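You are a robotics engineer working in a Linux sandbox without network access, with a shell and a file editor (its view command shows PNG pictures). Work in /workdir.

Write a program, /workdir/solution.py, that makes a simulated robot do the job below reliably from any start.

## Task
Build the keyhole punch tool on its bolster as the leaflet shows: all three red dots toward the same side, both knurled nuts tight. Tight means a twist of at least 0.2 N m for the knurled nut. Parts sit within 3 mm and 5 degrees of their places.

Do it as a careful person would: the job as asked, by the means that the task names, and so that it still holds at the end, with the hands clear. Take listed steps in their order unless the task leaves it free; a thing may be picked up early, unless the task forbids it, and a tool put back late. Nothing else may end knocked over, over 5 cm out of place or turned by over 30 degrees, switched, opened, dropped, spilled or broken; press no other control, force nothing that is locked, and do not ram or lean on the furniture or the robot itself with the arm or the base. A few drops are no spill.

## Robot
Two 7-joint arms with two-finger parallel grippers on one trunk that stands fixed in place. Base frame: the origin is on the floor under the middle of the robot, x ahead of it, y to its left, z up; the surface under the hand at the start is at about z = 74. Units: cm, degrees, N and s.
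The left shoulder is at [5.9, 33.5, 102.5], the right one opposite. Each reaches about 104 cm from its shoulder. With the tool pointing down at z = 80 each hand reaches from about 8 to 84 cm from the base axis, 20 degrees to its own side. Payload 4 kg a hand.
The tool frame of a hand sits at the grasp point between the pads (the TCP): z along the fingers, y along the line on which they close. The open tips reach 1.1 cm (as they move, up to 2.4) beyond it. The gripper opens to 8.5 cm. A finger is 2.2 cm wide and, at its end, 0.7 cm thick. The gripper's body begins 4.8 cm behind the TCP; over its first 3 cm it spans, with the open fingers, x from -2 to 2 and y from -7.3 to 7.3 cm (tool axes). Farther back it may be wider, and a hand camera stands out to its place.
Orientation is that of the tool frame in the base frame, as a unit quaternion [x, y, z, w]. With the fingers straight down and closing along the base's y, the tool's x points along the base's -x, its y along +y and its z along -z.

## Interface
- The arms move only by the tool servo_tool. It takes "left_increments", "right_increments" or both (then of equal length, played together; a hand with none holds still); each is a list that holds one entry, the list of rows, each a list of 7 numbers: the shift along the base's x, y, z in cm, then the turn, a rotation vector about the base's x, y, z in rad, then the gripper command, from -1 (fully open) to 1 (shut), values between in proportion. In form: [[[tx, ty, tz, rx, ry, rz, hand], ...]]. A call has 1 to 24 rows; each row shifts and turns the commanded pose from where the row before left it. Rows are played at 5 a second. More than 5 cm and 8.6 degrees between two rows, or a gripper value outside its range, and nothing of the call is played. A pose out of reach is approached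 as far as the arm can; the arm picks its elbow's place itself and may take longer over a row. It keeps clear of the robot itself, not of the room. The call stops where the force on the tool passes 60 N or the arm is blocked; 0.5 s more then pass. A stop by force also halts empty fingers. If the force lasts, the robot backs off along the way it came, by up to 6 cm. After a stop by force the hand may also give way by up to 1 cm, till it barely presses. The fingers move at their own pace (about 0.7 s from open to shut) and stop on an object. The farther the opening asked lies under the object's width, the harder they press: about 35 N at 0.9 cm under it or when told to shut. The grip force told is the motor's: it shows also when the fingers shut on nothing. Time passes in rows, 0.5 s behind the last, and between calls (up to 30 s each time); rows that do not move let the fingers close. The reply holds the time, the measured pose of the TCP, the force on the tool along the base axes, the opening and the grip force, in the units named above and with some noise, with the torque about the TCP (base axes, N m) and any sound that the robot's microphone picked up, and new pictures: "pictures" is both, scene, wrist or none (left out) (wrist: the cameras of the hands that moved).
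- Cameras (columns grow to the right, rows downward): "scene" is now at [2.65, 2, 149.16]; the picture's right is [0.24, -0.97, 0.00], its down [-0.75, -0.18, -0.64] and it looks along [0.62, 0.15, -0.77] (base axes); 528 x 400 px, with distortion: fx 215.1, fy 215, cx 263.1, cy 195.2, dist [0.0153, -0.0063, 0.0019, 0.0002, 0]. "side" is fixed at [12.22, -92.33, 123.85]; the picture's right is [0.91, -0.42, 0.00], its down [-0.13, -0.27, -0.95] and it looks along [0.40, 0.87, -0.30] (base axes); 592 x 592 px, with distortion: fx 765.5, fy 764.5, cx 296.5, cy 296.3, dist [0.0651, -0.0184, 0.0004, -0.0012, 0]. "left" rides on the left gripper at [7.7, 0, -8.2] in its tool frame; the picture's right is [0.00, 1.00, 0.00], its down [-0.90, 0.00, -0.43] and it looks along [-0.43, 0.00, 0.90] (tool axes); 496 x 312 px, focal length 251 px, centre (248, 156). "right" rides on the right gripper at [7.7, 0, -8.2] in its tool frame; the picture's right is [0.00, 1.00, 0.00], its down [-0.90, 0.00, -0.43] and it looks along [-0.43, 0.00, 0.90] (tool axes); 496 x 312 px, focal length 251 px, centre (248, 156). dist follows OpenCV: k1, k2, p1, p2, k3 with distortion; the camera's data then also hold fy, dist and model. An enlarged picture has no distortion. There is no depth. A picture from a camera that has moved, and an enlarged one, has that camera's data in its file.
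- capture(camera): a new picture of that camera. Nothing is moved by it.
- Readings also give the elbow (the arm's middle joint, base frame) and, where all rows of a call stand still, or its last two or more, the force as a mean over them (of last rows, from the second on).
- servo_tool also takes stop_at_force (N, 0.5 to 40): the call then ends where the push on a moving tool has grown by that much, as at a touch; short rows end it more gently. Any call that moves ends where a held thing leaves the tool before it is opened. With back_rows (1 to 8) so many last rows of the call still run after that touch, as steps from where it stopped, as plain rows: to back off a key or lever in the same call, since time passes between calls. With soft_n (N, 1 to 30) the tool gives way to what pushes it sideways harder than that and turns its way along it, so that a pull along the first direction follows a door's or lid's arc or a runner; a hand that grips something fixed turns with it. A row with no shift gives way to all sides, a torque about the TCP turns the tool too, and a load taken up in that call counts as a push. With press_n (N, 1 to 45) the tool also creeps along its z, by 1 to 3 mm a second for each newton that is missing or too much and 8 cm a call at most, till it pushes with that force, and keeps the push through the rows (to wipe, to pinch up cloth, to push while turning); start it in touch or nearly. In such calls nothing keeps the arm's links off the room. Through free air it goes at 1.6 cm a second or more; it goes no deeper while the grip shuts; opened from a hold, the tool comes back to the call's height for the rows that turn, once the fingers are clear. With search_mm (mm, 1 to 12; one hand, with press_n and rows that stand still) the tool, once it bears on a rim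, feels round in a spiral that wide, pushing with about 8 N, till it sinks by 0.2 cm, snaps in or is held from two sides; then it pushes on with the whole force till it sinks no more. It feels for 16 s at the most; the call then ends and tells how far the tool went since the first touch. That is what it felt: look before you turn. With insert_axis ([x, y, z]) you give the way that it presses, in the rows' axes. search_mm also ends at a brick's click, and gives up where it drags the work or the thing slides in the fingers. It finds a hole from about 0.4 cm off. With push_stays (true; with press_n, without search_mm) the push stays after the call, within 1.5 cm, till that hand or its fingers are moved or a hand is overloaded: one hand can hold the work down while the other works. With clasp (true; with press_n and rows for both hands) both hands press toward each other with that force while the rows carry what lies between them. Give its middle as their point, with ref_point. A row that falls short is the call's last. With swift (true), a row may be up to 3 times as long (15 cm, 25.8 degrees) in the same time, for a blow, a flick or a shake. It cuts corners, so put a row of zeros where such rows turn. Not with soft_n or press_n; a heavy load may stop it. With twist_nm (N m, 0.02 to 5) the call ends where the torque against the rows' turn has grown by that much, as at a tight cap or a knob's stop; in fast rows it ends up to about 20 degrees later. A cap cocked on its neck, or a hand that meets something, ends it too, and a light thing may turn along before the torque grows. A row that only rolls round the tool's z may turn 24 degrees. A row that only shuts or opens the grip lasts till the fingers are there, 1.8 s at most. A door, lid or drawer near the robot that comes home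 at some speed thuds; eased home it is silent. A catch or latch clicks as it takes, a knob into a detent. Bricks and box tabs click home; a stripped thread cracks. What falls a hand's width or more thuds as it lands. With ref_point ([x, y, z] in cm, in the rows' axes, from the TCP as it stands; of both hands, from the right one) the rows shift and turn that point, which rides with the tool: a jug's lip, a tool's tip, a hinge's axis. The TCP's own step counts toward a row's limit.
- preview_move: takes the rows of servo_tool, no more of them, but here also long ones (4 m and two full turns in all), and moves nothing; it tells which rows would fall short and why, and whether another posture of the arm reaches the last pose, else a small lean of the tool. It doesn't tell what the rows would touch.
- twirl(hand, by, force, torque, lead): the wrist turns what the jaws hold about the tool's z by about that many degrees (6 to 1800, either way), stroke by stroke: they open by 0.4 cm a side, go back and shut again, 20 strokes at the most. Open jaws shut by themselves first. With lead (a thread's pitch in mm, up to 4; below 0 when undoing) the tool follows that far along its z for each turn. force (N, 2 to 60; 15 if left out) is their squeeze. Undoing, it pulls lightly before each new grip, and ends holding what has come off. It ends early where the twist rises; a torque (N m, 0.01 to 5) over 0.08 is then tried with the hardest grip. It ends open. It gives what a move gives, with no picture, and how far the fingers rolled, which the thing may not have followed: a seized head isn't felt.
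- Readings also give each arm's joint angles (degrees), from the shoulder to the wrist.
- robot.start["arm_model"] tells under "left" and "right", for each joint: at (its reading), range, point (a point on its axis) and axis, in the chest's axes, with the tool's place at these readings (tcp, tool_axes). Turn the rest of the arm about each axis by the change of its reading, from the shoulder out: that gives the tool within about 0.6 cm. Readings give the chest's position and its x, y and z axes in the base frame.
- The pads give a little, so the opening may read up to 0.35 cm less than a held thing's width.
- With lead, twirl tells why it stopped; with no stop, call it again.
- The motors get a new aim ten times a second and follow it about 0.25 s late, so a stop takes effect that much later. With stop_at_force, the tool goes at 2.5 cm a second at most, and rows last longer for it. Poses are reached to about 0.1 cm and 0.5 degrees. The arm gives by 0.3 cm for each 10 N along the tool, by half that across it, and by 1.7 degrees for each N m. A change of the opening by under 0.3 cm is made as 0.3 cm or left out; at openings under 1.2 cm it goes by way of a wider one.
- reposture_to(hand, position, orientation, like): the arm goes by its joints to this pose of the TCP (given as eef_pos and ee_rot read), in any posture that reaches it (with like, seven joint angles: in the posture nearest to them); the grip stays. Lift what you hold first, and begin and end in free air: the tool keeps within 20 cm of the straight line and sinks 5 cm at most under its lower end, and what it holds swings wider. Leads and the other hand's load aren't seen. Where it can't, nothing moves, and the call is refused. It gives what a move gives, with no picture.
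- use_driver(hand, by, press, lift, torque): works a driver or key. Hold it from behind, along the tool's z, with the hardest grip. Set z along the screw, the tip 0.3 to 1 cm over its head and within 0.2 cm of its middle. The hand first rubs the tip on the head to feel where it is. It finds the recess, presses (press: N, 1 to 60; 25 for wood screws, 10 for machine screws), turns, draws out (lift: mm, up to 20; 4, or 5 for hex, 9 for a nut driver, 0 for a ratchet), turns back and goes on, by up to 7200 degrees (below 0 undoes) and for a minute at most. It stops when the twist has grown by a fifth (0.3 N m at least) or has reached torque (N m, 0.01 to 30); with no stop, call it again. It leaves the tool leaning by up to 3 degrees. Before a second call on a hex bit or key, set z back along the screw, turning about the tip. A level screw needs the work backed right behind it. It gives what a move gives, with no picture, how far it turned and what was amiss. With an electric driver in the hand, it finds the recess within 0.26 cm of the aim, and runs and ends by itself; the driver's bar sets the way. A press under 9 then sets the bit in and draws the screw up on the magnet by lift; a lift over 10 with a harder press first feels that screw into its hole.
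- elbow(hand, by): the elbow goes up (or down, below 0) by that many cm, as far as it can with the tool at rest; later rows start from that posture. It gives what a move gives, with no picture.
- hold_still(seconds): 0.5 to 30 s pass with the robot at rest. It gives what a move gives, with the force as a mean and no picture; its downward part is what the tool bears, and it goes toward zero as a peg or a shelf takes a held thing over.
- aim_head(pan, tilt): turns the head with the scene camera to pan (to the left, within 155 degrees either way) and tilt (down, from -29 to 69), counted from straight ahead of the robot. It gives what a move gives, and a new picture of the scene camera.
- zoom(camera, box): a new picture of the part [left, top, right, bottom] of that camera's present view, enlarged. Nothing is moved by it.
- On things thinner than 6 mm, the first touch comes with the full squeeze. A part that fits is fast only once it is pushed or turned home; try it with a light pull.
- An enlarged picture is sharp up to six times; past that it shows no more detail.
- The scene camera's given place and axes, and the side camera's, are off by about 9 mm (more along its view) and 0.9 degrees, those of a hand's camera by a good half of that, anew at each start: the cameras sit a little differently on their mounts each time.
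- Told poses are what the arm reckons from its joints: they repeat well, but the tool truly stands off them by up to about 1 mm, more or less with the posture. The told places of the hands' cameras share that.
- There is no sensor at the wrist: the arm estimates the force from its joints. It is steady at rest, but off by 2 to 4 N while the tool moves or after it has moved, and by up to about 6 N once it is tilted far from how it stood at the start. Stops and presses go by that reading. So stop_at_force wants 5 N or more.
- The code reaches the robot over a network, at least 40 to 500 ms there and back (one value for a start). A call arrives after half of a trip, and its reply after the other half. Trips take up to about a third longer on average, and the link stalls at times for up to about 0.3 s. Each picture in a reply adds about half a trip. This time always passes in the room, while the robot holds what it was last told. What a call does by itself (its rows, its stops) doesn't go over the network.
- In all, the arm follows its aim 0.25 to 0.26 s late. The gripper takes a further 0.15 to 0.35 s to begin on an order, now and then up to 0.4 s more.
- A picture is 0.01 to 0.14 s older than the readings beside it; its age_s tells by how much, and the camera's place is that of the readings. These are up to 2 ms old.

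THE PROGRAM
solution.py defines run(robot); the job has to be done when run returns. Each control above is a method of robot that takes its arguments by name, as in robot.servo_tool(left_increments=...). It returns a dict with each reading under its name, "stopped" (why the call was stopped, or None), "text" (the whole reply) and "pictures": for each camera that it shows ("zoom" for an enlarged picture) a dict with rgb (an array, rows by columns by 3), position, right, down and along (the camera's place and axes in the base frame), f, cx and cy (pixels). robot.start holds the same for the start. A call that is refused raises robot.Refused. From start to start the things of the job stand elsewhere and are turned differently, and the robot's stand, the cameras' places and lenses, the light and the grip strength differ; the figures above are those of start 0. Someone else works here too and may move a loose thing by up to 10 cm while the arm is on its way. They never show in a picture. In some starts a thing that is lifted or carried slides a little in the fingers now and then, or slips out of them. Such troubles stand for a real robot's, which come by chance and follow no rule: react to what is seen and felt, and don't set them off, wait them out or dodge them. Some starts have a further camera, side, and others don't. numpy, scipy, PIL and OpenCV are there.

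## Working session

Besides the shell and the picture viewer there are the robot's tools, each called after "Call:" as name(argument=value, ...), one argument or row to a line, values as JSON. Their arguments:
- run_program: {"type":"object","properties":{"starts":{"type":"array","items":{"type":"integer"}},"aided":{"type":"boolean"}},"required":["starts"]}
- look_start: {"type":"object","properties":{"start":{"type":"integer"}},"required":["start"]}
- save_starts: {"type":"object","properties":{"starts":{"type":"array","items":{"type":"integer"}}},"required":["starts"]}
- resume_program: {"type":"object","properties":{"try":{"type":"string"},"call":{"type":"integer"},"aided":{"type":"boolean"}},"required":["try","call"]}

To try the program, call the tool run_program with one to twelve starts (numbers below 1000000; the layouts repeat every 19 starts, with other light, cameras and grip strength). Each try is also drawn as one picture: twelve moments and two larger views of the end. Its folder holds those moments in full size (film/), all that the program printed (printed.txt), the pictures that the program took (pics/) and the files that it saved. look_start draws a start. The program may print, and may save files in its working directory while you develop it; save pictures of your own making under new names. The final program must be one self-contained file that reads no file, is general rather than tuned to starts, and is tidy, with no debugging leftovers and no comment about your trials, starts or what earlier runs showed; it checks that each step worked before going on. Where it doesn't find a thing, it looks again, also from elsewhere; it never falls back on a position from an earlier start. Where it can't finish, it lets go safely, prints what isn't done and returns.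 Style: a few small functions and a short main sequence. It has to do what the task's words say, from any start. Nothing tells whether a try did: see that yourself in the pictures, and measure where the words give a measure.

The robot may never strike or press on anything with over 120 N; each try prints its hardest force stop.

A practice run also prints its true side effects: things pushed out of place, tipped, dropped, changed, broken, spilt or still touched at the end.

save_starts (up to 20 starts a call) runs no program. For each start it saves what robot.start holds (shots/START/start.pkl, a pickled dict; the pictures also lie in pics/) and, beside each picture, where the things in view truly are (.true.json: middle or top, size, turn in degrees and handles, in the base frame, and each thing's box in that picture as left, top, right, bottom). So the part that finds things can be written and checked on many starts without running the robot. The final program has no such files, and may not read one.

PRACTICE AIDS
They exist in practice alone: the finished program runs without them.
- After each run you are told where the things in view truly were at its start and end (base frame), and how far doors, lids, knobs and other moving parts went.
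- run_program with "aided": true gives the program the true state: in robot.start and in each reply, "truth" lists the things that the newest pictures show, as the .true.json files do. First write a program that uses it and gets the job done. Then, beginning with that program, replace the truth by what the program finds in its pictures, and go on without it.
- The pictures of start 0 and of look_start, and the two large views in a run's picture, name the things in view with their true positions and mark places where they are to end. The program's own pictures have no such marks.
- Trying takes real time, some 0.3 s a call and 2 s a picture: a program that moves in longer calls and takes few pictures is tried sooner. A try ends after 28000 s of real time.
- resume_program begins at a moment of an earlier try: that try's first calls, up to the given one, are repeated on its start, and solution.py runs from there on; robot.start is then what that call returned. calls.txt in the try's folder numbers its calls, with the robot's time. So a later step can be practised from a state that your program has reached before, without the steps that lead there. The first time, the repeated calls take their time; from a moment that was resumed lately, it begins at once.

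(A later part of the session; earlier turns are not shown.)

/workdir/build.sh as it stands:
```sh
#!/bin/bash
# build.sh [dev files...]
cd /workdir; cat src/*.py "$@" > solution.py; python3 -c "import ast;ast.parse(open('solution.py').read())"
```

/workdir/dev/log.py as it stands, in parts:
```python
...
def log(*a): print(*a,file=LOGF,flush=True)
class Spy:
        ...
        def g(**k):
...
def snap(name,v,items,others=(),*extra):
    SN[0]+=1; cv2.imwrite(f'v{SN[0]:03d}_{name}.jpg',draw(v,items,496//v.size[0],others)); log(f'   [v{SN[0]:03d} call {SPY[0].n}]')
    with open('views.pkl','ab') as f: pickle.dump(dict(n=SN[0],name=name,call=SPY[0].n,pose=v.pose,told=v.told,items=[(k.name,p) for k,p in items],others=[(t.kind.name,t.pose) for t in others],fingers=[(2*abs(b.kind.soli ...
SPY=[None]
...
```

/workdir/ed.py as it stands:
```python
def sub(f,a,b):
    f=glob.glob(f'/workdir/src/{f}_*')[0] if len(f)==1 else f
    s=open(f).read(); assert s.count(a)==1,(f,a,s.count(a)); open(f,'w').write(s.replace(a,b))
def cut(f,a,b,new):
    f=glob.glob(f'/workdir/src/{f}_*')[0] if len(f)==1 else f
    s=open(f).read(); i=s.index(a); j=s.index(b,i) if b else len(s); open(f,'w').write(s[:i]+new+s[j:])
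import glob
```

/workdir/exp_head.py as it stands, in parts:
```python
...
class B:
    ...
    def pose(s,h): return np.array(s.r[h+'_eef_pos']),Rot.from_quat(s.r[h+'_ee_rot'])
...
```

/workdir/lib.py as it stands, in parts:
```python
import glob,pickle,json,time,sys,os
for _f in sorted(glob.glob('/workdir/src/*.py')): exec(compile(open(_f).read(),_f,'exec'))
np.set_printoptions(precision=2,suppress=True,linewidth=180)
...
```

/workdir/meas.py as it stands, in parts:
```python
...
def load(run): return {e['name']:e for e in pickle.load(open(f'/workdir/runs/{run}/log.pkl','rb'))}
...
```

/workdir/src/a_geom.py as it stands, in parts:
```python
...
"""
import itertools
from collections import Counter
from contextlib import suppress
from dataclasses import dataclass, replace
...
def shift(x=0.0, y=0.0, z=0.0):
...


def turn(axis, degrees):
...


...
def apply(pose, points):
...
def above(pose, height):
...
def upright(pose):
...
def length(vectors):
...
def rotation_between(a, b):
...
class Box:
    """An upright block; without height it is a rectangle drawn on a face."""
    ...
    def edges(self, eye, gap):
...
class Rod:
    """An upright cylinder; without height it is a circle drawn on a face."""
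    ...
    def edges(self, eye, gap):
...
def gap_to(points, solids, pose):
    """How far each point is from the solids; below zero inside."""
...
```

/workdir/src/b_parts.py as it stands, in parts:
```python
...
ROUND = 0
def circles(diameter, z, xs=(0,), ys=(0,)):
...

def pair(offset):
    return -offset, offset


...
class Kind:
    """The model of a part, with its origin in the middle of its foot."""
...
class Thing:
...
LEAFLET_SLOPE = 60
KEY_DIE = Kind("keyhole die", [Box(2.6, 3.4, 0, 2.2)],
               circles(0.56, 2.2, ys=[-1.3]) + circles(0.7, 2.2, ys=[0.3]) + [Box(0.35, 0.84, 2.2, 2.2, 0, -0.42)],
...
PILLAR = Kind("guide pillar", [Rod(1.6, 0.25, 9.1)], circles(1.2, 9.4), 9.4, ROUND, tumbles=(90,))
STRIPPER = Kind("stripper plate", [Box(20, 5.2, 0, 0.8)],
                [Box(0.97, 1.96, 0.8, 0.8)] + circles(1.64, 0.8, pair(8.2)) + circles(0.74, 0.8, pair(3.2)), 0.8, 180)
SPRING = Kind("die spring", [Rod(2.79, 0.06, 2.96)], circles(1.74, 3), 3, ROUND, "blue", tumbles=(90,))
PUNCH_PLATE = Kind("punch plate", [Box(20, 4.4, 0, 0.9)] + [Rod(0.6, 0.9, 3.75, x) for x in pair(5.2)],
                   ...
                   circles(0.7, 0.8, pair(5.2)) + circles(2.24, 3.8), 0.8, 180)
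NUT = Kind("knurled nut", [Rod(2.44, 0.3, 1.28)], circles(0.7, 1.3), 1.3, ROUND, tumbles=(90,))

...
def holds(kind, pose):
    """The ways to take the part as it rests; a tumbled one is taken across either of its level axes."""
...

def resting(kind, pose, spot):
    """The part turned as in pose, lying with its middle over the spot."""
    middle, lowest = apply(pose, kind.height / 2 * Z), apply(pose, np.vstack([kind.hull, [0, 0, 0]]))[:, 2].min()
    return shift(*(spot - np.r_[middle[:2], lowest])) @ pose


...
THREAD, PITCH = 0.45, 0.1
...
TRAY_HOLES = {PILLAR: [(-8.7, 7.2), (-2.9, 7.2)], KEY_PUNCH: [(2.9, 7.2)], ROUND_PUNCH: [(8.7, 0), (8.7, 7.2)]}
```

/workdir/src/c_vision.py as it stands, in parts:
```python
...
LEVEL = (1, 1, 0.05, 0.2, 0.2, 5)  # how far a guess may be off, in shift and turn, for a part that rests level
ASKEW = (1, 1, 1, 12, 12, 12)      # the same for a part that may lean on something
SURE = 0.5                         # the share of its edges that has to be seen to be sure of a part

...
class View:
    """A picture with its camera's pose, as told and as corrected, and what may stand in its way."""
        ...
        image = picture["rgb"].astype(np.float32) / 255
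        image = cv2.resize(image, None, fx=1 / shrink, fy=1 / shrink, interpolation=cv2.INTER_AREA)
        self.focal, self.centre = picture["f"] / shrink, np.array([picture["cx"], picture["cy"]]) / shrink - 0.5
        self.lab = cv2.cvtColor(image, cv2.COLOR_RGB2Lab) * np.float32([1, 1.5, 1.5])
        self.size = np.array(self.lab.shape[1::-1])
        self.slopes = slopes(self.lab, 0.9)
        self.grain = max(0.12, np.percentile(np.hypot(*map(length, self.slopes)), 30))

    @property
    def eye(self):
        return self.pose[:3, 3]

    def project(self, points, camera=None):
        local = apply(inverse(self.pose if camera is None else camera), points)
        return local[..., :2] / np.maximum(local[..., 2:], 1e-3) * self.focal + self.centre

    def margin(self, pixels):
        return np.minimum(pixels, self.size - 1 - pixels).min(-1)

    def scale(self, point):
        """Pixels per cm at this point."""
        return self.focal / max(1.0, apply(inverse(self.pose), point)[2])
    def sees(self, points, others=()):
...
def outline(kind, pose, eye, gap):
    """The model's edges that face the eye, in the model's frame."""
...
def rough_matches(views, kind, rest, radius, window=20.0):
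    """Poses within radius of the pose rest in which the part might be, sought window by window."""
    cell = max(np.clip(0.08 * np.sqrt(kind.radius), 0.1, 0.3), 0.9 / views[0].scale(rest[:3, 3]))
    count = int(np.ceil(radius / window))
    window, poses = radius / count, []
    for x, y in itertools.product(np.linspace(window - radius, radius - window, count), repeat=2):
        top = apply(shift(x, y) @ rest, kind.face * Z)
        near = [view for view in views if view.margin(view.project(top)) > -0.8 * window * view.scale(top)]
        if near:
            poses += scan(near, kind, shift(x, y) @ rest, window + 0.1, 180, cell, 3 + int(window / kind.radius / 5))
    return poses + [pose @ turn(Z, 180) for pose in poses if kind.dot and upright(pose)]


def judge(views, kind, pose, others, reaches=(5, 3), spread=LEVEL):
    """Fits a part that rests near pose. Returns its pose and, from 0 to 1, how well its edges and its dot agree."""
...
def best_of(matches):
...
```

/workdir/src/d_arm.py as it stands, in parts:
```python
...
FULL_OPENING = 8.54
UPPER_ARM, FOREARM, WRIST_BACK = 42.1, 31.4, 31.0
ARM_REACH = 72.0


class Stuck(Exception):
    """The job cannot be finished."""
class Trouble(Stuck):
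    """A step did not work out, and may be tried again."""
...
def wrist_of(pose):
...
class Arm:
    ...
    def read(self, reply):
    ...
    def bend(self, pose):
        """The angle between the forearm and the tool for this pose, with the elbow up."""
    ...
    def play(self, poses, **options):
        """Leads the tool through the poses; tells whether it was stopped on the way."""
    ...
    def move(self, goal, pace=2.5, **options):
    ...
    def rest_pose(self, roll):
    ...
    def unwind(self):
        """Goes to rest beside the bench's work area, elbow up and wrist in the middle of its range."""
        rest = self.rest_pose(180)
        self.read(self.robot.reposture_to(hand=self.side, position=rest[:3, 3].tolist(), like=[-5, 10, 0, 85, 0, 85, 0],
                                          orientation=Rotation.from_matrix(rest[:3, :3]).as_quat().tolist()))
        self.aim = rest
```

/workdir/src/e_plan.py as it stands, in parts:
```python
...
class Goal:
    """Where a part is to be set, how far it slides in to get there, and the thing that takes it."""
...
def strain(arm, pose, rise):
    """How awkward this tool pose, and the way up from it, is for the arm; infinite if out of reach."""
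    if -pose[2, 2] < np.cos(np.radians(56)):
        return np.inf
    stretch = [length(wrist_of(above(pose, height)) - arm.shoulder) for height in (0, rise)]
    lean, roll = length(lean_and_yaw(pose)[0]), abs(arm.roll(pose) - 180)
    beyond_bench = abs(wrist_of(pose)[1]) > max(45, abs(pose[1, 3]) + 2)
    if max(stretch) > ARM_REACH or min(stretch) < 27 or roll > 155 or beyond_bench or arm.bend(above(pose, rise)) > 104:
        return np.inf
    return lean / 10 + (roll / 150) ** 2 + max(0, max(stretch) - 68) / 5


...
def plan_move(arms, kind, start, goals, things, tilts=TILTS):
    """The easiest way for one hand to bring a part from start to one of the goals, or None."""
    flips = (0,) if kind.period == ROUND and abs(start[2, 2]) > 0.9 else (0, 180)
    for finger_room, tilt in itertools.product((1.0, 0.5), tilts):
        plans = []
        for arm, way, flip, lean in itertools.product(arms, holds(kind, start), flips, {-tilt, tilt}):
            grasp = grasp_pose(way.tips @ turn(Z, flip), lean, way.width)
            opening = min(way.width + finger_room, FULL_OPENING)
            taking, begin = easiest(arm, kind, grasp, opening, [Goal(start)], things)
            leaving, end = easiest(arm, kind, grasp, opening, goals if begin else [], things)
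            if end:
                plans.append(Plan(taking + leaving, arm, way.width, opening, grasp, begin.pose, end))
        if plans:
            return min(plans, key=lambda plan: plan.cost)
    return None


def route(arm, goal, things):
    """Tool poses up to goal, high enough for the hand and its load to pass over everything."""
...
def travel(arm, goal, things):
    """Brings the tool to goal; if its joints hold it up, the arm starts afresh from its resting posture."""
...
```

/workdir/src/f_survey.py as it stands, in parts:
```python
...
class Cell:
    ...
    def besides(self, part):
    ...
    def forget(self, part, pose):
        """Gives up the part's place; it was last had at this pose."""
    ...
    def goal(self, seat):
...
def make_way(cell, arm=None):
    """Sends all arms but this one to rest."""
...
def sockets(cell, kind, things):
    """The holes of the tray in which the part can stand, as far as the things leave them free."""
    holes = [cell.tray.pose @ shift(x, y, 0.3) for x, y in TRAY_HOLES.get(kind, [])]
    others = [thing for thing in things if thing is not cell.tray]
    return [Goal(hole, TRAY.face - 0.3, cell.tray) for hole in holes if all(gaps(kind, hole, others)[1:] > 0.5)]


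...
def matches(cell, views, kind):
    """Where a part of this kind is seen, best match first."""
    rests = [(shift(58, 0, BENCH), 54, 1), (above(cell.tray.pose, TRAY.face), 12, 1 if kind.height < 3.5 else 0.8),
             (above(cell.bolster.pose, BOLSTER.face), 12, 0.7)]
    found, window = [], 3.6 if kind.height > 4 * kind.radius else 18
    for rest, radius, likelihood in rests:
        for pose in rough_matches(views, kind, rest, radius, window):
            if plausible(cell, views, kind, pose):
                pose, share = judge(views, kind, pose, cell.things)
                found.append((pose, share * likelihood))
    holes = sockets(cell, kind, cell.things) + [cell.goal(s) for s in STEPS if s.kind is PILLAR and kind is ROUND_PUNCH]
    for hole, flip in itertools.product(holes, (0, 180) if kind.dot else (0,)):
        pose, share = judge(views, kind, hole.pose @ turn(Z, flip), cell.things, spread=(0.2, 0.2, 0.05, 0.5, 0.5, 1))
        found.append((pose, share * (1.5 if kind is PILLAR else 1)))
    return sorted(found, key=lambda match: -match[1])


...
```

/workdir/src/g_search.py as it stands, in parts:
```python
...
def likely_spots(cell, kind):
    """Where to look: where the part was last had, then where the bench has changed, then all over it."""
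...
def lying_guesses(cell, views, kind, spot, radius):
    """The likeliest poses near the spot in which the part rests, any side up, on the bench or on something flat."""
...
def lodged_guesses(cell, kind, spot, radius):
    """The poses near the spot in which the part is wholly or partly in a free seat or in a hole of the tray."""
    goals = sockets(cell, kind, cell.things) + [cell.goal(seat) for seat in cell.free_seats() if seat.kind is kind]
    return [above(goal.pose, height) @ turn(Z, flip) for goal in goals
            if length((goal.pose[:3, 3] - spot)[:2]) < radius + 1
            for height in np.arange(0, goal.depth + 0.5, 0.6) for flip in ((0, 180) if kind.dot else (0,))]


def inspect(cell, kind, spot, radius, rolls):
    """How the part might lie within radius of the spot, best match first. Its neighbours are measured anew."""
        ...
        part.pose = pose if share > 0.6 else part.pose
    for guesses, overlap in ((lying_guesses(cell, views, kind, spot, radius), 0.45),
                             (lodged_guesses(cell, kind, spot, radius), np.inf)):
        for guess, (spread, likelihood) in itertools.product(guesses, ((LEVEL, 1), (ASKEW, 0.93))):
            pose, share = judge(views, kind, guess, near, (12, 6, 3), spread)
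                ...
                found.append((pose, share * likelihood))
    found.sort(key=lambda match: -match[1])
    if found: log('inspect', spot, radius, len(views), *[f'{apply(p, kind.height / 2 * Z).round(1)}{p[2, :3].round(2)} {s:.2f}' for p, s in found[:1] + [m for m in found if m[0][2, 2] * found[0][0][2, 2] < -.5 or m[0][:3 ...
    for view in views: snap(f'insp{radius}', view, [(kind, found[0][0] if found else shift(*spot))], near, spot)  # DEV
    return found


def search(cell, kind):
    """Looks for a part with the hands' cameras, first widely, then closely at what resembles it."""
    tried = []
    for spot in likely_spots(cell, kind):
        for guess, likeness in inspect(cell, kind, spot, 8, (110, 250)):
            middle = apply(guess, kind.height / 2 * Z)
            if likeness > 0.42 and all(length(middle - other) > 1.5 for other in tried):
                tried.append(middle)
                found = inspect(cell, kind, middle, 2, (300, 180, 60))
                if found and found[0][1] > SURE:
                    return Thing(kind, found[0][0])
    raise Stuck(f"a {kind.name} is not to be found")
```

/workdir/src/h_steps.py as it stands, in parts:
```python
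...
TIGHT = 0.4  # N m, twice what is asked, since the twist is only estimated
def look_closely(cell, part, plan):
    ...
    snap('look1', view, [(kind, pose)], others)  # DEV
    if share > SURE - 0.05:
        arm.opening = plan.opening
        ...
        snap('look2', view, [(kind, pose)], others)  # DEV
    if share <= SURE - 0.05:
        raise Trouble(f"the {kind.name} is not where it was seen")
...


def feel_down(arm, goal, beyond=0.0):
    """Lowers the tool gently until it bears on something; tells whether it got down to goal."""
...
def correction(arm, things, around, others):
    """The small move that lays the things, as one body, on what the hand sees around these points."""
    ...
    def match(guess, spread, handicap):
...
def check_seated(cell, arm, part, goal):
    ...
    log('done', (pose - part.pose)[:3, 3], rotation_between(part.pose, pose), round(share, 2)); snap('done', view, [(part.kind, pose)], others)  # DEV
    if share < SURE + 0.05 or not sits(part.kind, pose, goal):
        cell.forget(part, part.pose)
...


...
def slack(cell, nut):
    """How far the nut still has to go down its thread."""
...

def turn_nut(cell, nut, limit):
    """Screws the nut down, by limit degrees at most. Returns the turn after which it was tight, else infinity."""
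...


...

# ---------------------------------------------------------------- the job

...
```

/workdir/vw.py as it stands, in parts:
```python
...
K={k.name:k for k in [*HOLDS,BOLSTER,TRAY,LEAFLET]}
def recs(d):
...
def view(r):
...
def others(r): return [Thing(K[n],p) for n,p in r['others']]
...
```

View /workdir/pics/q.png

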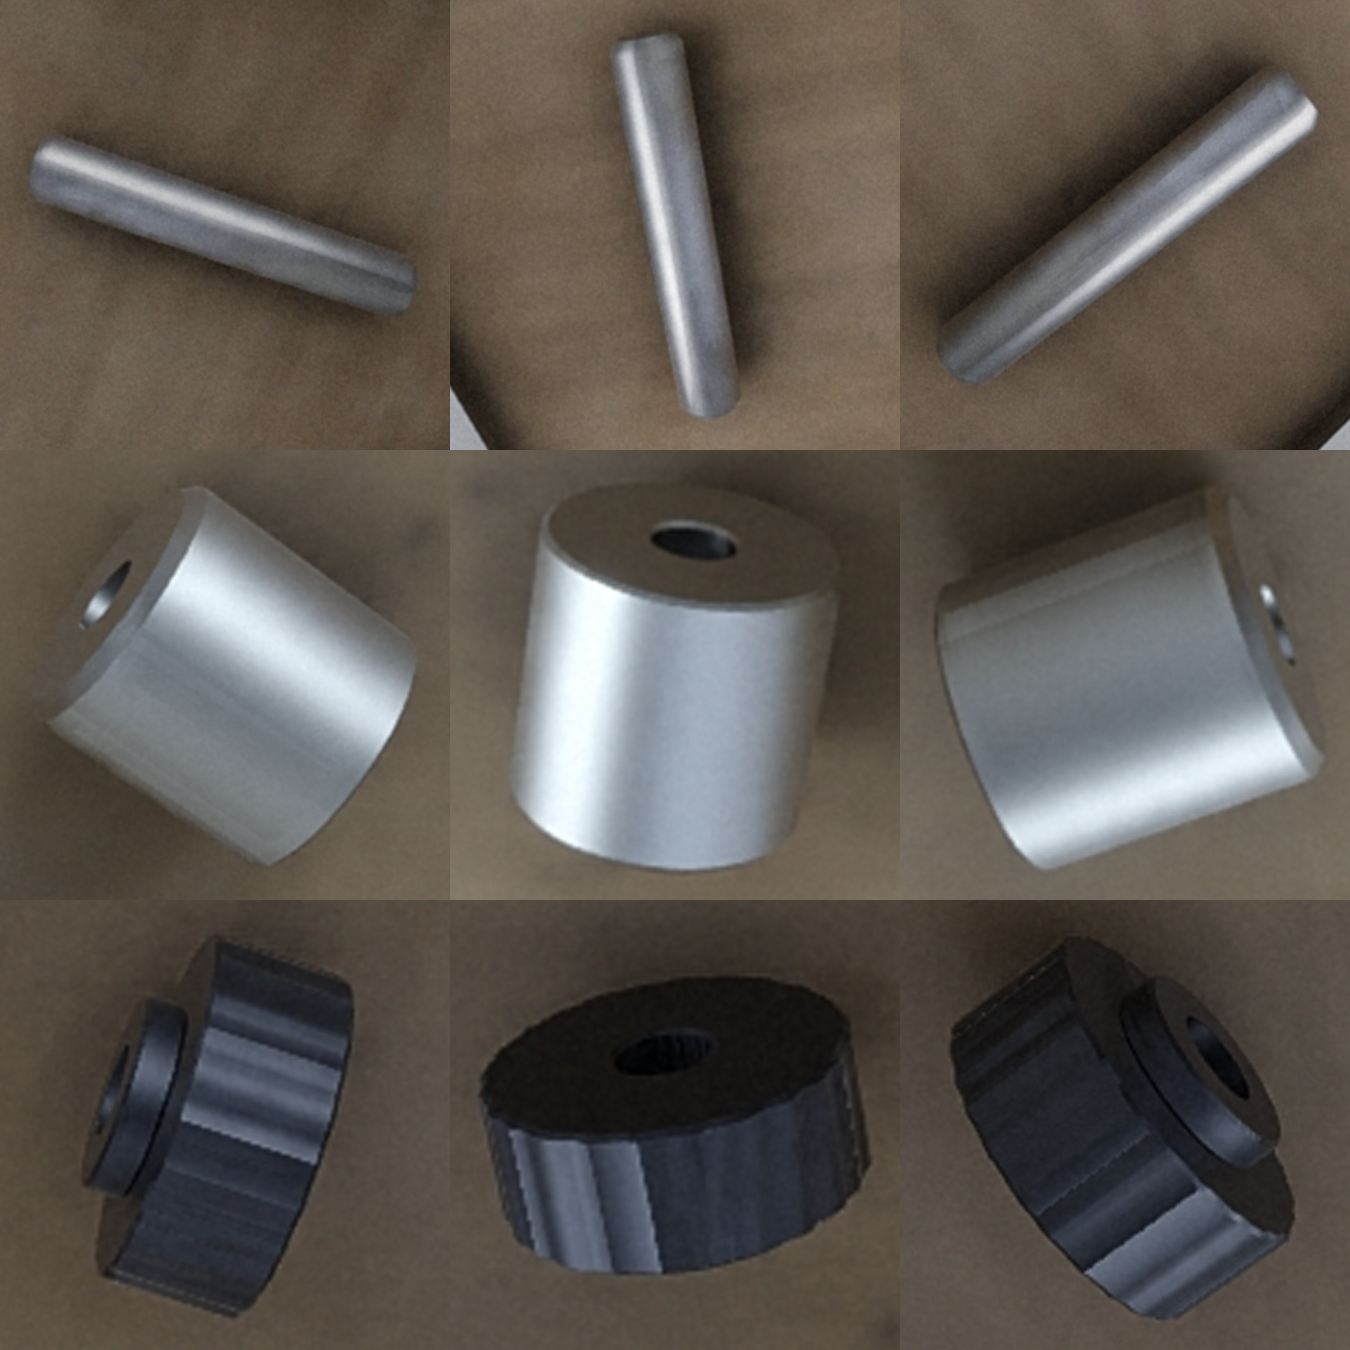

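```bash
cd /workdir
python3 - <<'E'
from ed import *
cut('b','KEY_DIE = Kind','STRIPPER = Kind','''KEY_DIE = Kind("keyhole die", [Box(2.6, 3.4, 0.15, 2.2)],
               circles(0.56, 2.2, ys=[-1.3]) + [Box(2.3, 3.1, 0, 0)]
               + ends(Rod(0.7, 0, 2.2, 0, 0.3), Box(0.35, 0.84, 0, 2.2, 0, -0.42)), 2.2, 360, dot=-1.3, tumbles=(90, 180))
ROUND_DIE = Kind("round die", [Rod(2.18, 0.15, 2.18)], ends(Rod(0.64, 0, 2.2)) + circles(1.88, 0),
                 2.2, ROUND, tumbles=(90, 180))
GUIDE = Kind("stock guide", [Box(1.2, 8, 0, 1.1)], ends(*(Rod(0.64, 0, 1.1, 0, y) for y in pair(2.8))),
             1.1, 180, "brass", tumbles=(90,))
PILLAR = Kind("guide pillar", [Rod(1.6, 0.3, 9.1)], ends(Rod(1.2, 0, 9.4)), 9.4, ROUND, tumbles=(90,))
''')
sub('b','circles(1.74, 3), 3','ends(Rod(1.74, 0, 3)), 3')
sub('b','NUT = Kind("knurled nut", [Rod(2.44, 0.3, 1.28)], circles(0.7, 1.3), 1.3, ROUND, tumbles=(90,))','NUT = Kind("knurled nut", [Rod(2.44, 0.3, 1.28), Rod(1.4, 0, 0.3)], ends(Rod(0.7, 0, 1.3)), 1.3, ROUND, tumbles=(90, 180))')
sub('b','''def pair(offset):''','''def ends(*shapes):
    """The outlines that the shapes leave on a lower and an upper face."""
    return [replace(shape, z0=z, z1=z) for shape in shapes for z in (shape.z0, shape.z1)]


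def pair(offset):''')
E
cat > t9.py <<'E'
from vw import *
from collections import defaultdict
P=defaultdict(list);N=defaultdict(list);L=defaultdict(list);LN=defaultdict(list)
for d in sorted(glob.glob('runs/012_*')+glob.glob('runs/015_*')):
    R=recs(d)
    D=[r for r in R if r['name']=='done']
    for i,r in enumerate(D):
        k=K[r['items'][0][0]]; p=r['items'][0][1]; sp=(0.15,0.15,0.03,0.3,0.3,1)
        try: v=view(r)
        except Exception as e: continue
        P[k.name].append(judge([v],k,p,others(r),spread=sp)[1])
        if i:
            v0=view(D[i-1])
            if v0.sees(apply(p,k.hull)).mean()>.6: N[k.name].append(judge([v0],k,p,others(r),spread=sp)[1])
        N[k.name+' raised'].append(max(judge([v],k,above(p,-h),[Thing(t.kind,above(t.pose,-h)) for t in others(r)],spread=sp)[1] for h in (0.7,1.4)))
    for r in R:
        if r['name'] in('look1','look2'):
            k=K[r['items'][0][0]]; p=r['items'][0][1]
            try: v=view(r)
            except Exception: continue
            L[k.name].append(judge([v],k,p,others(r))[1])
for k in P: print(f'{k:15}','done',np.sort(P[k])[:4],'absent',np.sort(N[k])[-2:],'raised',np.sort(N[k+' raised'])[-3:],'look',np.sort(L[k])[:7])
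E
python3 t9.py
```

```text
keyhole die     done [0.88 0.91 0.91 0.92] absent [] raised [0.15 0.16 0.16] look [0.71 0.73 0.79 0.79 0.81 0.81 0.82]
round die       done [0.72 0.75 0.78 0.78] absent [0.22 0.24] raised [0.43 0.43 0.44] look [0.05 0.63 0.67 0.75 0.75 0.76 0.76]
stock guide     done [0.8  0.81 0.82 0.83] absent [] raised [0.56 0.58 0.59] look [0.79 0.81 0.82 0.82 0.83 0.83 0.84]
guide pillar    done [0.76 0.77 0.79 0.8 ] absent [] raised [0.74 0.74 0.74] look [0.53 0.61 0.63 0.64 0.65 0.67 0.69]
stripper plate  done [0.58 0.6  0.64 0.66] absent [] raised [0.41 0.43 0.43] look [0.84 0.85 0.85 0.85 0.89 0.9  0.9 ]
die spring      done [0.87 0.87 0.87 0.89] absent [0.07 0.15] raised [0.65 0.65 0.67] look [0.64 0.73 0.74 0.78 0.86 0.86 0.87]
punch plate     done [0.81 0.84 0.86 0.86] absent [] raised [0.42 0.43 0.46] look [0.79 0.8  0.81 0.81 0.85 0.85 0.85]
keyhole punch   done [0.62 0.66 0.69 0.72] absent [0.12 0.12] raised [0.52 0.54 0.85] look [0.56 0.64 0.65 0.65 0.66 0.69 0.7 ]
round punch     done [0.26 0.36 0.66 0.66] absent [0.23 0.27] raised [0.72 0.76 0.82] look [0.21 0.28 0.29 0.3  0.68 0.68 0.69]
shank plate     done [0.31 0.46 0.47 0.61] absent [] raised [0.38 0.4  0.48] look [0.66 0.67 0.67 0.67 0.68 0.68 0.69]
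knurled nut     done [0.05 0.15 0.64 0.64] absent [0.14 0.15] raised [0.37 0.38 0.39] look [0.08 0.1  0.72 0.73 0.75 0.77 0.77]
```

```bash
cd /workdir; python3 - <<'E'
from ed import *
sub('c','SURE = 0.5                         # the share of its edges that has to be seen to be sure of a part',
 'FAIR, SURE = 0.38, 0.55            # the shares of its edges at which a part seems to be there, and surely is')
sub('b','''    @property
    def size(self):''','''    @property
    def middle(self):
        return self.height / 2 * Z

    @property
    def size(self):''')
import re,glob
for f in glob.glob('src/*.py'):
    s=open(f).read(); t=re.sub(r', (part\.)?kind\.height / 2 \* Z\)',lambda m:f', {m.group(1) or ""}kind.middle)',s); open(f,'w').write(t)
cut('g','def search(cell, kind):',None,'''def search(cell, kind):
    """Looks for a part with the hands' cameras, first widely, then closely at what resembles it.

    A poor match is only believed once nothing better has turned up at the likelier spots.
    """
    tried, best = [], (None, 0)
    for count, spot in enumerate(likely_spots(cell, kind)):
        for guess, likeness in inspect(cell, kind, spot, 8, (110, 250)):
            middle = apply(guess, kind.middle)
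            if likeness > max(FAIR, best[1] - 0.12) and all(length(middle - other) > 1.5 for other in tried):
                tried.append(middle)
                best = best_of([best] + inspect(cell, kind, middle, 2, (300, 180, 60)))
        if best[1] > max(FAIR + 0.02, SURE - 0.05 * count):
            log('FOUND', kind.name, apply(best[0], kind.middle), best[0][:3, 2], round(best[1], 2), truth_of(kind))  # DEV
            return Thing(kind, best[0])
    raise Stuck(f"a {kind.name} is not to be found")
''')
sub('g','''def inspect(cell, kind, spot''','''def right_way_up(views, kind, pose, others):
    """Of the pose and its twins, which are turned over but look much the same, the one that explains most edges."""
    def evidence(match):
        return (match[1] - FAIR) * sum(len(outline(kind, match[0], view.eye, 0.1)) for view in views)

    twins = [pose @ shift(*kind.middle) @ turn(axis, 180) @ shift(*-kind.middle) for axis in (0 * X, X, Y, Z)]
    return max((judge(views, kind, twin, others) for twin in twins), key=evidence)


def inspect(cell, kind, spot''')
sub('g','''    found.sort(key=lambda match: -match[1])
''','''    found.sort(key=lambda match: -match[1])
    if found and 180 in kind.tumbles:
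        found[0] = right_way_up(views, kind, found[0][0], near)[0], found[0][1]
''')
sub('g','''    for guesses, overlap in ((lying_guesses(cell, views, kind, spot, radius), 0.45),
                             (lodged_guesses(cell, kind, spot, radius), np.inf)):
        for guess, (spread, likelihood) in itertools.product(guesses, ((LEVEL, 1), (ASKEW, 0.93))):''','''    for guesses, overlap, odds in ((lying_guesses(cell, views, kind, spot, radius), 0.45, 1),
                                   (lodged_guesses(cell, kind, spot, radius), np.inf, 1.1)):
        for guess, (spread, likelihood) in itertools.product(guesses, ((LEVEL, odds), (ASKEW, 0.93 * odds))):''')
sub('h','if share > SURE - 0.05:','if share > FAIR:')
sub('h','if share <= SURE - 0.05:','if share <= FAIR:')
sub('h','if share < SURE + 0.05 or not sits','if share < (FAIR if part.kind.radius > 5 else SURE) or not sits')
# nuts
cut('h','def turn_nut(','# ---------------------------------------------------------------- the job','''def twist_reached(stopped):
    """The twist, in N m, at which a twirl ended for this reason."""
    slipped = re.search(r"at about ([\\d.]+) N m", stopped)
    return TIGHT if "rose to the torque" in stopped else float(slipped[1]) if slipped else 0.0


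def turn_nut(cell, nut, until_tight):
    """Screws the nut down to the end of its slack, or on until it is tight."""
    others, limit = cell.besides(nut), 360 * slack(cell, nut) / PITCH + 1440 * until_tight
    plan = plan_move(cell.arms, NUT, nut.pose, [Goal(nut.pose)], others, tilts=[0])
    if not plan:
        raise Stuck("no hand can get at a nut")
    arm, turned, stopped = plan.arm, 0, ""
    make_way(cell, arm)
    arm.opening = plan.opening
    travel(arm, above(plan.start @ plan.grasp, 5), cell.things)
    plate = cell.goal(nut.seat).base
    if not feel_down(arm, correction(arm, [nut, plate], apply(nut.pose, NUT.hull), others) @ plan.start @ plan.grasp):
        stopped = "the fingers met something"
    while turned < limit - 10 and not stopped:
        reply = cell.robot.twirl(hand=arm.side, by=min(limit - turned, 1800), lead=10 * PITCH, torque=TIGHT)
        arm.read(reply)
        turned, stopped = turned + max(reply["fingers rolled"], 10), reply["stopped"] or ""
    log('nut', nut.place, arm.side, turned, stopped)  # DEV
    arm.aim, arm.opening = arm.pose, max(arm.width, arm.opening)
    arm.move(above(arm.aim, 5), 1.5)
    arm.move(arm.aim @ turn(Z, -arm.roll_sense * arm.joints[-1]))
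    nut.pose = above(nut.pose, -min(turned / 360 * PITCH, slack(cell, nut)))
    if (stopped or until_tight) and (twist_reached(stopped) < 0.6 * TIGHT or slack(cell, nut) > 0.25):
        cell.forget(nut, nut.pose)
        raise Trouble(f"a nut could not be screwed down ({stopped})")


def tighten(cell):
    """Runs one nut down, so that the shank plate stays level, then tightens both in turn, twice."""
    first, second = (thing for thing in cell.things if thing.kind is NUT)
    if slack(cell, first) > PITCH:
        turn_nut(cell, first, until_tight=False)
    for nut in (second, first) * 2:
        turn_nut(cell, nut, until_tight=True)
    cell.tight = True


''')
sub('a','import itertools\n','import itertools\nimport re\n')
sub('e','''    beyond_bench = abs(wrist_of(pose)[1]) > max(45, abs(pose[1, 3]) + 2)
    if max(stretch) > ARM_REACH or min(stretch) < 27 or roll > 155 or beyond_bench or arm.bend(above(pose, rise)) > 104:''','''    off_bench = wrist_of(pose)[0] < 24 or abs(wrist_of(pose)[1]) > max(45, abs(pose[1, 3]) + 2)
    if max(stretch) > ARM_REACH or min(stretch) < 27 or roll > 155 or off_bench or arm.bend(above(pose, rise)) > 104:''')
cut('d','        rest = self.rest_pose(180)\n        self.read(self.robot.reposture_to',None,'''        rest = self.rest_pose(180)
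        with suppress(self.robot.Refused):
            self.read(self.robot.reposture_to(hand=self.side, position=rest[:3, 3].tolist(), like=ELBOW_UP,
                                              orientation=Rotation.from_matrix(rest[:3, :3]).as_quat().tolist()))
            self.aim = rest
''')
sub('d','ARM_REACH = 72.0\n','ARM_REACH = 72.0\nELBOW_UP = [-5, 10, 0, 85, 0, 85, 0]\n')
E
grep -B2 -A1 "HELD UP" runs/015_start7/log.txt | cut -c1-700; grep "#116" runs/015_start16/log.txt | cut -c1-700; grep -h "left the tool" runs/012*/log.txt | cut -c1-260 | head -8; cat s6.py s7.py
```

```text
  #108 t282 servo l2  p[43.98, 36.8, 110.99] F[-0.3, -0.4, 1.1] T[0.06, -0.13, 0.15] w8.53 
  #109 t285 servo r19  p[53.42, -22.44, 94.59] F[-0.3, -0.2, 1.9] T[-0.02, -0.15, 0.13] w8.53 right hand out of reach, approached as far as the arm can: row 11 (row 11: joint 6, 7 at its end (1 is at the shoulder); short by 1.9 cm and 3.0 degrees)
HELD UP
  #110 t286 servo r8  p[53.33, -22.57, 95.52] F[1.2, -0.2, 0.8] T[0.08, 0.09, 0.28] w8.53 right hand out of reach, approached as far as the arm can: row 2 (row 2: joint 6, 7 at its end (1 is at the shoulder); short by 2.0 cm and 0.0 degrees)
  #116 t338 servo r13  p[43.88, -9.38, 85.57] F[1.4, 2.5, -1.3] T[-0.39, 0.02, -0.23] w3.38 right hand out of reach, approached as far as the arm can: row 1 (row 1: the arm would meet the robot's body; short by 0.3 cm and 3.0 degrees)
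  #156 t383 servo l24  p[63.65, 43.46, 85.6] F[-0.2, -0.8, -1.0] T[0.17, 0.02, -0.05] w4.19 stopped in row 4 (left hand): the held thing left the tool
  #155 t366 servo r18  p[50.73, 2.89, 85.99] F[-0.3, -0.1, -0.1] T[0.07, -0.13, -0.02] w4.2 heard: thud | stopped in row 9 (right hand): the held thing left the tool
  #251 t570 servo r8  p[51.3, -18.87, 83.52] F[0.1, -1.1, 0.4] T[0.23, -0.13, -0.04] w0.52 stopped in row 5 (right hand): the held thing left the tool
  #61 t175 servo l8  p[51.43, -7.32, 84.23] F[1.7, 0.6, -0.5] T[-0.24, 0.27, -0.02] w1.22 stopped in row 7 (left hand): the held thing left the tool
  #94 t243 servo r8  p[51.09, -13.24, 84.05] F[0.2, 0.4, -0.1] T[-0.12, -0.02, -0.17] w1.19 stopped in row 6 (right hand): the held thing left the tool
  #192 t459 servo l24  p[53.44, 24.08, 87.44] F[0.0, 0.1, -0.5] T[-0.13, 0.27, 0.12] w4.21 heard: thud | stopped in row 17 (left hand): the held thing left the tool
  #209 t487 servo l8  p[52.97, 25.95, 79.65] F[0.8, 0.2, -0.1] T[0.04, 0.25, 0.1] w4.21 stopped in row 7 (left hand): the held thing left the tool
  #258 t587 servo r8  p[58.26, -13.56, 83.64] F[-0.6, 1.7, 0.1] T[-0.26, -0.13, -0.15] w1.76 stopped in row 6 (right hand): the held thing left the tool
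from vw import *
class R: pass
def mk(s):
    r=R(); r.start=pickle.load(open(f'shots/{s}/start.pkl','rb')); c=Cell(r)
    c.things=[Thing(K[n],p) for n,p,_ in state(f'runs/012_start{s}',0)[0]]; c.bolster,c.tray=c.things[:2]; return c
def desc(p): return None if not p else f"{'SEAT' if p.goal.seat else p.goal.pose[:2,3].round()} {p.arm.side[0]} c{p.cost:.0f} w{p.width:.1f} up{p.goal.pose[2,2]:.0f} "+'/'.join(str(round(np.degrees(np.arcsin((q@p.grasp)[2,0])))) for q in (p.start,p.goal.pose))
if __name__=='__main__':
  rng=np.random.default_rng(int(sys.argv[1]))
  for it in range(int(sys.argv[2])):
    s=rng.choice([0,1,4,7,8,9,11,13,16,17]); c=mk(s); kind=[KEY_DIE,ROUND_DIE,GUIDE,PILLAR,SPRING,KEY_PUNCH,ROUND_PUNCH,NUT][it%8]
    for seat in STEPS:
        part=[p for p in c.loose() if p.kind is seat.kind][0]
        if seat.kind is kind: break
        part.pose,part.seat=c.goal(seat).pose,seat
    while 1:
        W=tipped(kind,kind.tumbles); spot=np.r_[c.bolster.place[:2]+rng.uniform(-1,1,2)*(14,25)-(0,8),BENCH]
        if any(t.kind.solids[0].side_gap(apply(inverse(t.pose),spot))<-1 for t in(c.tray,c.bolster)): spot[2]+=2.8
        part.pose=resting(kind,turn(Z,rng.uniform(0,360))@W[rng.integers(len(W))],spot)
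        if gaps(kind,part.pose,c.besides(part)).min()>-.02: break
    out=f'{s} {kind.name} {(spot-c.bolster.place).round()} up{part.pose[2,2]:.0f}:'; t=time.time()
    for _ in range(6):
        p=next_move(c,part,[c.goal(seat)]); out+=f' | {desc(p)}'
        if not p or p.goal.seat: break
        part.pose=p.goal.pose if p.goal.base else resting(kind,p.goal.pose,[*apply(p.goal.pose,kind.height/2*Z)[:2],BENCH])
    print(out,f't{time.time()-t:.0f}',flush=True)
from s6 import *
rng=np.random.default_rng(int(sys.argv[1])); bad=0; N=int(sys.argv[2])
for it in range(N):
    s=rng.choice([0,1,4,7,8,9,11,13,16,17]); c=mk(s); kind=[KEY_DIE,ROUND_DIE,GUIDE,PILLAR,SPRING,KEY_PUNCH,ROUND_PUNCH,NUT][it%8]
    for seat in STEPS:
        part=[p for p in c.loose() if p.kind is seat.kind][0]
        if seat.kind is kind: break
        part.pose,part.seat=c.goal(seat).pose,seat
    a,b=part.place.copy(),c.goal(seat).pose[:3,3]
    while 1:
        W=tipped(kind,(0,*kind.tumbles)); spot=np.r_[(a+rng.uniform()*(b-a))[:2]+rng.normal(0,3,2),BENCH]
        spot[2]=max([BENCH]+[t.place[2]+t.kind.face for t in c.things if t.kind.radius>5 and upright(t.pose) and t.kind.solids[0].side_gap(apply(inverse(t.pose),spot))<-.3])
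        part.pose=resting(kind,turn(Z,rng.uniform(0,360))@W[rng.integers(len(W))],spot)
        if gaps(kind,part.pose,c.besides(part)).min()>-.02: break
    O=c.besides(part)
    if not plan_move(c.arms,kind,part.pose,[Goal(part.pose)],O):
        bad+=1; print(s,kind.name,(spot-c.bolster.place).round(),f'up{part.pose[2,2]:.0f}',[(t.kind.name,round(float(gaps(kind,part.pose,[t])[-1]),1)) for t in O if len(gaps(kind,part.pose,[t]))>1 and .03<gaps(kind,part.pose,[t])[-1]<2.5],flush=True)
print(bad,'of',N)
```

```bash
cd /workdir; python3 - <<'E'
import json,glob
t=json.load(open(glob.glob('shots/3/pics/*scene*.true.json')[0]))
print(type(t), str(t)[:700]); 
T=t if isinstance(t,list) else t.get('things',t)
print([x['name'] for x in T])
E
python3 s6.py 1 16; python3 s4.py 0 | tail -22
```

```text
<class 'dict'> {'time_s': 0.0, 'things': [{'name': 'keyhole die', 'centre': [51.6, -25.3, 77.9], 'size': [2.6, 3.4, 2.2], 'yaw': -100.0, 'tilt': 0, 'foot_top_z': [76.8, 79.0], 'box': [355, 195, 366, 208]}, {'name': 'keyhole punch', 'centre': [38.6, -13.1, 76.5], 'size': [2.0, 2.8, 5.0], 'yaw': -12.0, 'tilt': 0, 'foot_top_z': [74.0, 79.0], 'box': [319, 228, 330, 240]}, {'name': 'stripper plate', 'centre': [34.9, 28.7, 74.4], 'size': [20.0, 5.2, 0.8], 'yaw': 33.0, 'tilt': 0, 'foot_top_z': [74.0, 74.8], 'box': [175, 208, 210, 266]}, {'name': 'punch plate', 'centre': [58.2, 27.7, 75.9], 'size': [20.0, 4.4, 3.9], 'yaw': -88.0, 'tilt': 0, 'foot_top_z': [74.0, 77.9], 'box': [183, 171, 238, 185]}, {'name': 'shank 
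['keyhole die', 'keyhole punch', 'stripper plate', 'punch plate', 'shank plate', 'guide pillar', 'round die', 'stock guide', 'die spring', 'round punch', 'guide pillar', 'round die', 'stock guide', 'die spring', 'round punch', 'knurled nut']
8 keyhole die [  1. -32.   3.] up0: | [43. 28.] r c11 w3.4 up1 -36/54 | SEAT l c2 w2.6 up1 0/0 t0
16 round die [ -1. -26.   3.] up-1: | [ 63. -35.] r c14 w2.2 up0 -54/36 | [57. 29.] r c6 w2.2 up0 0/30 | [57. 28.] r c11 w2.2 up1 45/-45 | SEAT l c2 w2.2 up1 0/0 t7
4 stock guide [-0. 16. -0.] up0: | [43.  6.] l c3 w1.1 up0 0/0 | [43. 14.] l c11 w8.0 up1 54/-36 | SEAT l c3 w1.2 up1 0/0 t3
0 guide pillar [13. -7.  0.] up0: | [40. -3.] r c10 w1.6 up0 36/36 | [73. -3.] l c10 w1.6 up1 -36/54 | SEAT l c4 w1.6 up1 15/15 t2
13 die spring [ 12. -31.   3.] up0: | [43. -7.] r c10 w2.8 up1 45/-45 | SEAT l c0 w2.8 up1 0/0 t0
16 keyhole punch [-12.  -1.  -0.] up0: | None t62
4 round punch [ 9.  1. -0.] up0: | [ 61. -27.] r c12 w1.4 up1 -30/54 | SEAT r c2 w1.5 up1 0/0 t2
9 knurled nut [-9.  7.  0.] up0: | [43.  0.] r c3 w1.3 up0 0/0 | [43. -7.] r c12 w2.4 up1 45/-45 | SEAT l c1 w2.5 up1 0/0 t8
0 keyhole die [10. 10.  0.] up0: | None t1
8 round die [ -6. -33.  -0.] up0: | [43. 28.] r c12 w2.2 up1 -36/54 | SEAT l c2 w2.2 up1 0/0 t1
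13 stock guide [-10.  -9.  -0.] up0: | [43. -6.] r c3 w1.1 up0 0/0 | [43. -7.] r c11 w8.0 up1 54/-36 | SEAT l c3 w1.2 up1 0/0 t2
13 guide pillar [  9. -25.   3.] up0: | [46. -4.] r c5 w1.6 up0 0/0 | [ 74. -24.] l c10 w1.6 up1 -36/54 | SEAT r c1 w1.6 up1 0/0 t1
8 die spring [ -2. -28.   3.] up0: | [43. 28.] r c12 w2.8 up1 -36/54 | SEAT l c0 w2.8 up1 0/0 t1
13 keyhole punch [10. -1. -0.] up0: | None t39
7 round punch [  1. -23.   3.] up0: | [41.  5.] r c4 w1.4 up0 6/6 | [ 65. -28.] l c10 w1.4 up1 -30/54 | SEAT r c5 w1.5 up1 15/15 t4
0 knurled nut [ -7. -29.   3.] up0: | [43.  7.] l c14 w2.4 up1 45/-45 | SEAT l c1 w2.5 up1 0/0 t1
0: bol1.1/90 lf[23. -1.]-91 tray0.0/-91 gupi 96,80,36x disp 91,90 kedi 74,17x knnu 86,86,53x rodi 75,72,37x pupl 83,35x stpl 92,33x shpl 76,27x stgu 90,82,40x kepu 63,13x ropu 71,56,39x worst 0.1 t 46
17: bol1.5/-90 lf[25. -2.]-91 tray0.1/-87 gupi 90,69,34x disp 89,86 kedi 77,19x knnu 86,86,52x rodi 79,78,34x pupl 80,38x stpl 94,25x shpl 83,25x stgu 89,86,23x kepu 56,16x ropu 74,63,42x worst 0.1 t 39
10: bol1.6/-91 lf[24. -1.]-95 tray0.2/-91 gupi 94,74,44x disp 89,87 kedi 84,15x knnu 86,82,60x[ 57 -12  77] rodi 82,77,35x pupl 71,49x stpl 93,33x shpl 77,27x stgu 79,69,49x kepu 70,17x ropu 69,67,54x worst 0.1 t 40
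12: bol1.1/-90 lf[25.  2.]-91 tray0.0/-90 gupi 83,69,34x disp 86,86 kedi 77,19x knnu 82,80,62x[ 55 -14  77] rodi 82,81,33x pupl 75,32x stpl 93,25x shpl 76,21x stgu 77,70 kepu 63,16x ropu 60,60,41x worst 0.1 t 45
2: bol0.1/-90 lf[21. -4.]-89 tray0.0/-88 gupi 71,67,37x disp 87,84 kedi 82,16x knnu 87,83,60x[ 55 -30  77] rodi 84,83,33x pupl 83,45x stpl 93,39x shpl 79,21x stgu 80,76,22x kepu 61,18x ropu 70,67,47x worst 0.1 t 38
36: bol2.5/-90 lf[25. -2.]-91 tray0.1/-86 gupi 90,66,34x disp 86,85 kedi 76,21x knnu 83,80,51x rodi 77,75,30x pupl 75,38x stpl 93,21x shpl 75,35x stgu 87,82 kepu 58,15x ropu 67,61,40x worst 0.2 t 45
6: bol1.9/-90 lf[22.  5.]-85 tray0.1/-92 gupi 84,78,29x disp 90,90 kedi 80,18x knnu 90,89,54x rodi 84,81,37x pupl 87,47x stpl 95,31x shpl 83,22x stgu 89,88 kepu 74,17x ropu 63,62,40x worst 0.1 t 41
9: bol2.1/-90 lf[24. -0.]-92 tray0.1/-88 gupi 86,66,35x disp 87,86 kedi 79,17x knnu 84,83,50x rodi 77,76,30x pupl 78,37x stpl 89,39x shpl 71,19x stgu 81,80 kepu 59,18x ropu 63,59,39x worst 0.3 t 40
222
```

```bash
cd /workdir; python3 - <<'E'
from ed import *
sub('f','''    holes = [cell.tray.pose @ shift(x, y, 0.3) for x, y in TRAY_HOLES.get(kind, [])]''','''    holes = [way for x, y in TRAY_HOLES.get(kind, []) for way in both_ways(kind, cell.tray.pose @ shift(x, y, 0.3))]''')
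sub('f','''    for hole, flip in itertools.product(holes, (0, 180) if kind.dot else (0,)):
        pose, share = judge(views, kind, hole.pose @ turn(Z, flip), cell.things,''','''    for hole in holes:
        pose, share = judge(views, kind, hole.pose, cell.things,''')
sub('c','''    return poses + [pose @ turn(Z, 180) for pose in poses if kind.dot and upright(pose)]''','''    return [way for pose in poses for way in both_ways(kind, pose)] if upright(rest) else poses''')
sub('g','''    return [above(goal.pose, height) @ turn(Z, flip) for goal in goals
            if length((goal.pose[:3, 3] - spot)[:2]) < radius + 1
            for height in np.arange(0, goal.depth + 0.5, 0.6) for flip in ((0, 180) if kind.dot else (0,))]''','''    return [above(way, height) for goal in goals if length((goal.pose[:3, 3] - spot)[:2]) < radius + 1
            for way in both_ways(kind, goal.pose) for height in np.arange(0, goal.depth + 0.5, 0.6)]''')
sub('b','''def resting(kind''','''def spare_holds(kind, ways):
    """The holds, and the same holds farther along a long part."""
    moved = [replace(way, tips=way.tips @ shift(along)) for way in ways for along in (-7, -5, -2.5, 2.5, 5, 7)]
    return ways + [way for way in moved
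                   if all(gap_to(apply(way.tips, [(-0.7, 0, 0.5), (0.7, 0, 0.5)]), kind.solids[:1], np.eye(4)) < 0)]


def both_ways(kind, pose):
    """The pose and, for a part with a red dot, the same turned round."""
    return [pose, pose @ turn(Z, 180)] if kind.dot else [pose]


def resting(kind''')
sub('e','''    for finger_room, tilt in itertools.product((1.0, 0.5), tilts):
        plans = []
        for arm, way, flip, lean in itertools.product(arms, holds(kind, start), flips, {-tilt, tilt}):''','''    usual = holds(kind, start)
    for (ways, finger_room), tilt in itertools.product(((usual, 1.0), (spare_holds(kind, usual), 0.5)), tilts):
        plans = []
        for arm, way, flip, lean in itertools.product(arms, ways, flips, {-tilt, tilt}):''')
sub('dev/log.py',"call=SPY[0].n,pose=v.pose","call=v.call,pose=v.pose")
E
cat >> dev/log.py <<'E'
_vi=View.__init__
def _vinit(s,*a,**k): _vi(s,*a,**k); s.call=SPY[0].n
View.__init__=_vinit
def truth_of(kind): return [(t['centre'],t['tilt'],t['yaw']) for t in (SPY[0].truth or []) if t['name']==kind.name]
E
echo "def truth_of(k): return ''" >> lib.py
cat > dev/slip.py <<'E'

# fake slips during carries
_transfer=transfer
RNG=[None]; FAKE=dict(at=None,count=0,seen=set())
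def transfer(cell,part,plan):
    if RNG[0] is None: RNG[0]=np.random.default_rng(int(abs(cell.arms[0].camera_error[0,3])*1e6))
    FAKE['at']=RNG[0].uniform(.1,.95) if plan.goal.seat and plan.goal.seat not in FAKE['seen'] and RNG[0].uniform()<.3 and FAKE['count']<6 else None
    FAKE['seen'].add(plan.goal.seat)
    try: _transfer(cell,part,plan)
    finally: FAKE['at']=None
_travel=travel
def travel(arm,goal,things):
    if arm.load and FAKE['at']:
        way=route(arm,goal,things); n=max(2,int(FAKE['at']*(len(way)-4))); FAKE['at']=None; FAKE['count']+=1
        first=max(0,n-18); arm.play(way[:first]) if first else None
        P=[arm.aim]+way[first:n+4]; g=lambda o:float(np.clip(1-2*o/FULL_OPENING,-1,1))
        rows=[[*(b-a)[:3,3].tolist(),*np.radians(rotation_between(a,b)).tolist(),g(arm.opening if i<len(P)-5 else arm.width+.6)] for i,(a,b) in enumerate(zip(P,P[1:]))]
        arm.read(arm.robot.servo_tool(**{arm.side+'_increments':[rows]})); arm.aim=arm.pose
        log('FAKE',arm.load.kind.name,(arm.pose@arm.load.pose)[:3,3])
        arm.play([arm.aim]*3)
    _travel(arm,goal,things)
E
timeout 500 python3 s6.py 1 16 | grep -E "punch|None"; timeout 300 python3 s7.py 0 80
```

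```text
16 keyhole punch [-12.  -1.  -0.] up0: | [41.  9.] l c4 w2.0 up0 7/7 | [ 65. -20.] l c10 w2.0 up1 -29/54 | SEAT r c3 w2.8 up1 0/0 t13
4 round punch [ 9.  1. -0.] up0: | [ 61. -27.] r c12 w1.4 up1 -30/54 | SEAT r c2 w1.5 up1 0/0 t2
0 keyhole die [10. 10.  0.] up0: | None t1
13 keyhole punch [10. -1. -0.] up0: | [41.  2.] l c8 w2.0 up0 22/22 | [ 74. -35.] r c10 w2.0 up1 -29/54 | SEAT r c2 w2.8 up1 0/0 t7
7 round punch [  1. -23.   3.] up0: | [41.  5.] r c4 w1.4 up0 6/6 | [ 65. -28.] l c10 w1.4 up1 -30/54 | SEAT r c5 w1.5 up1 15/15 t4
4 die spring [  3. -14.  -0.] up0 [('bolster', 1.2), ('tray', 0.1)]
0 keyhole die [ -6. -17.   3.] up0 [('die spring', 1.2), ('round die', 0.7)]
16 round die [ -3. -25.   3.] up0 [('die spring', 0.6), ('knurled nut', 2.1)]
16 keyhole punch [2. 2. 5.] up0 [('bolster', 1.9), ('keyhole die', 1.1), ('round die', 1.1), ('punch plate', 1.0), ('stock guide', 0.9)]
4 of 80
```

```bash
cd /workdir; ./build.sh dev/log.py dev/slip.py
```

```text
(no output)
```

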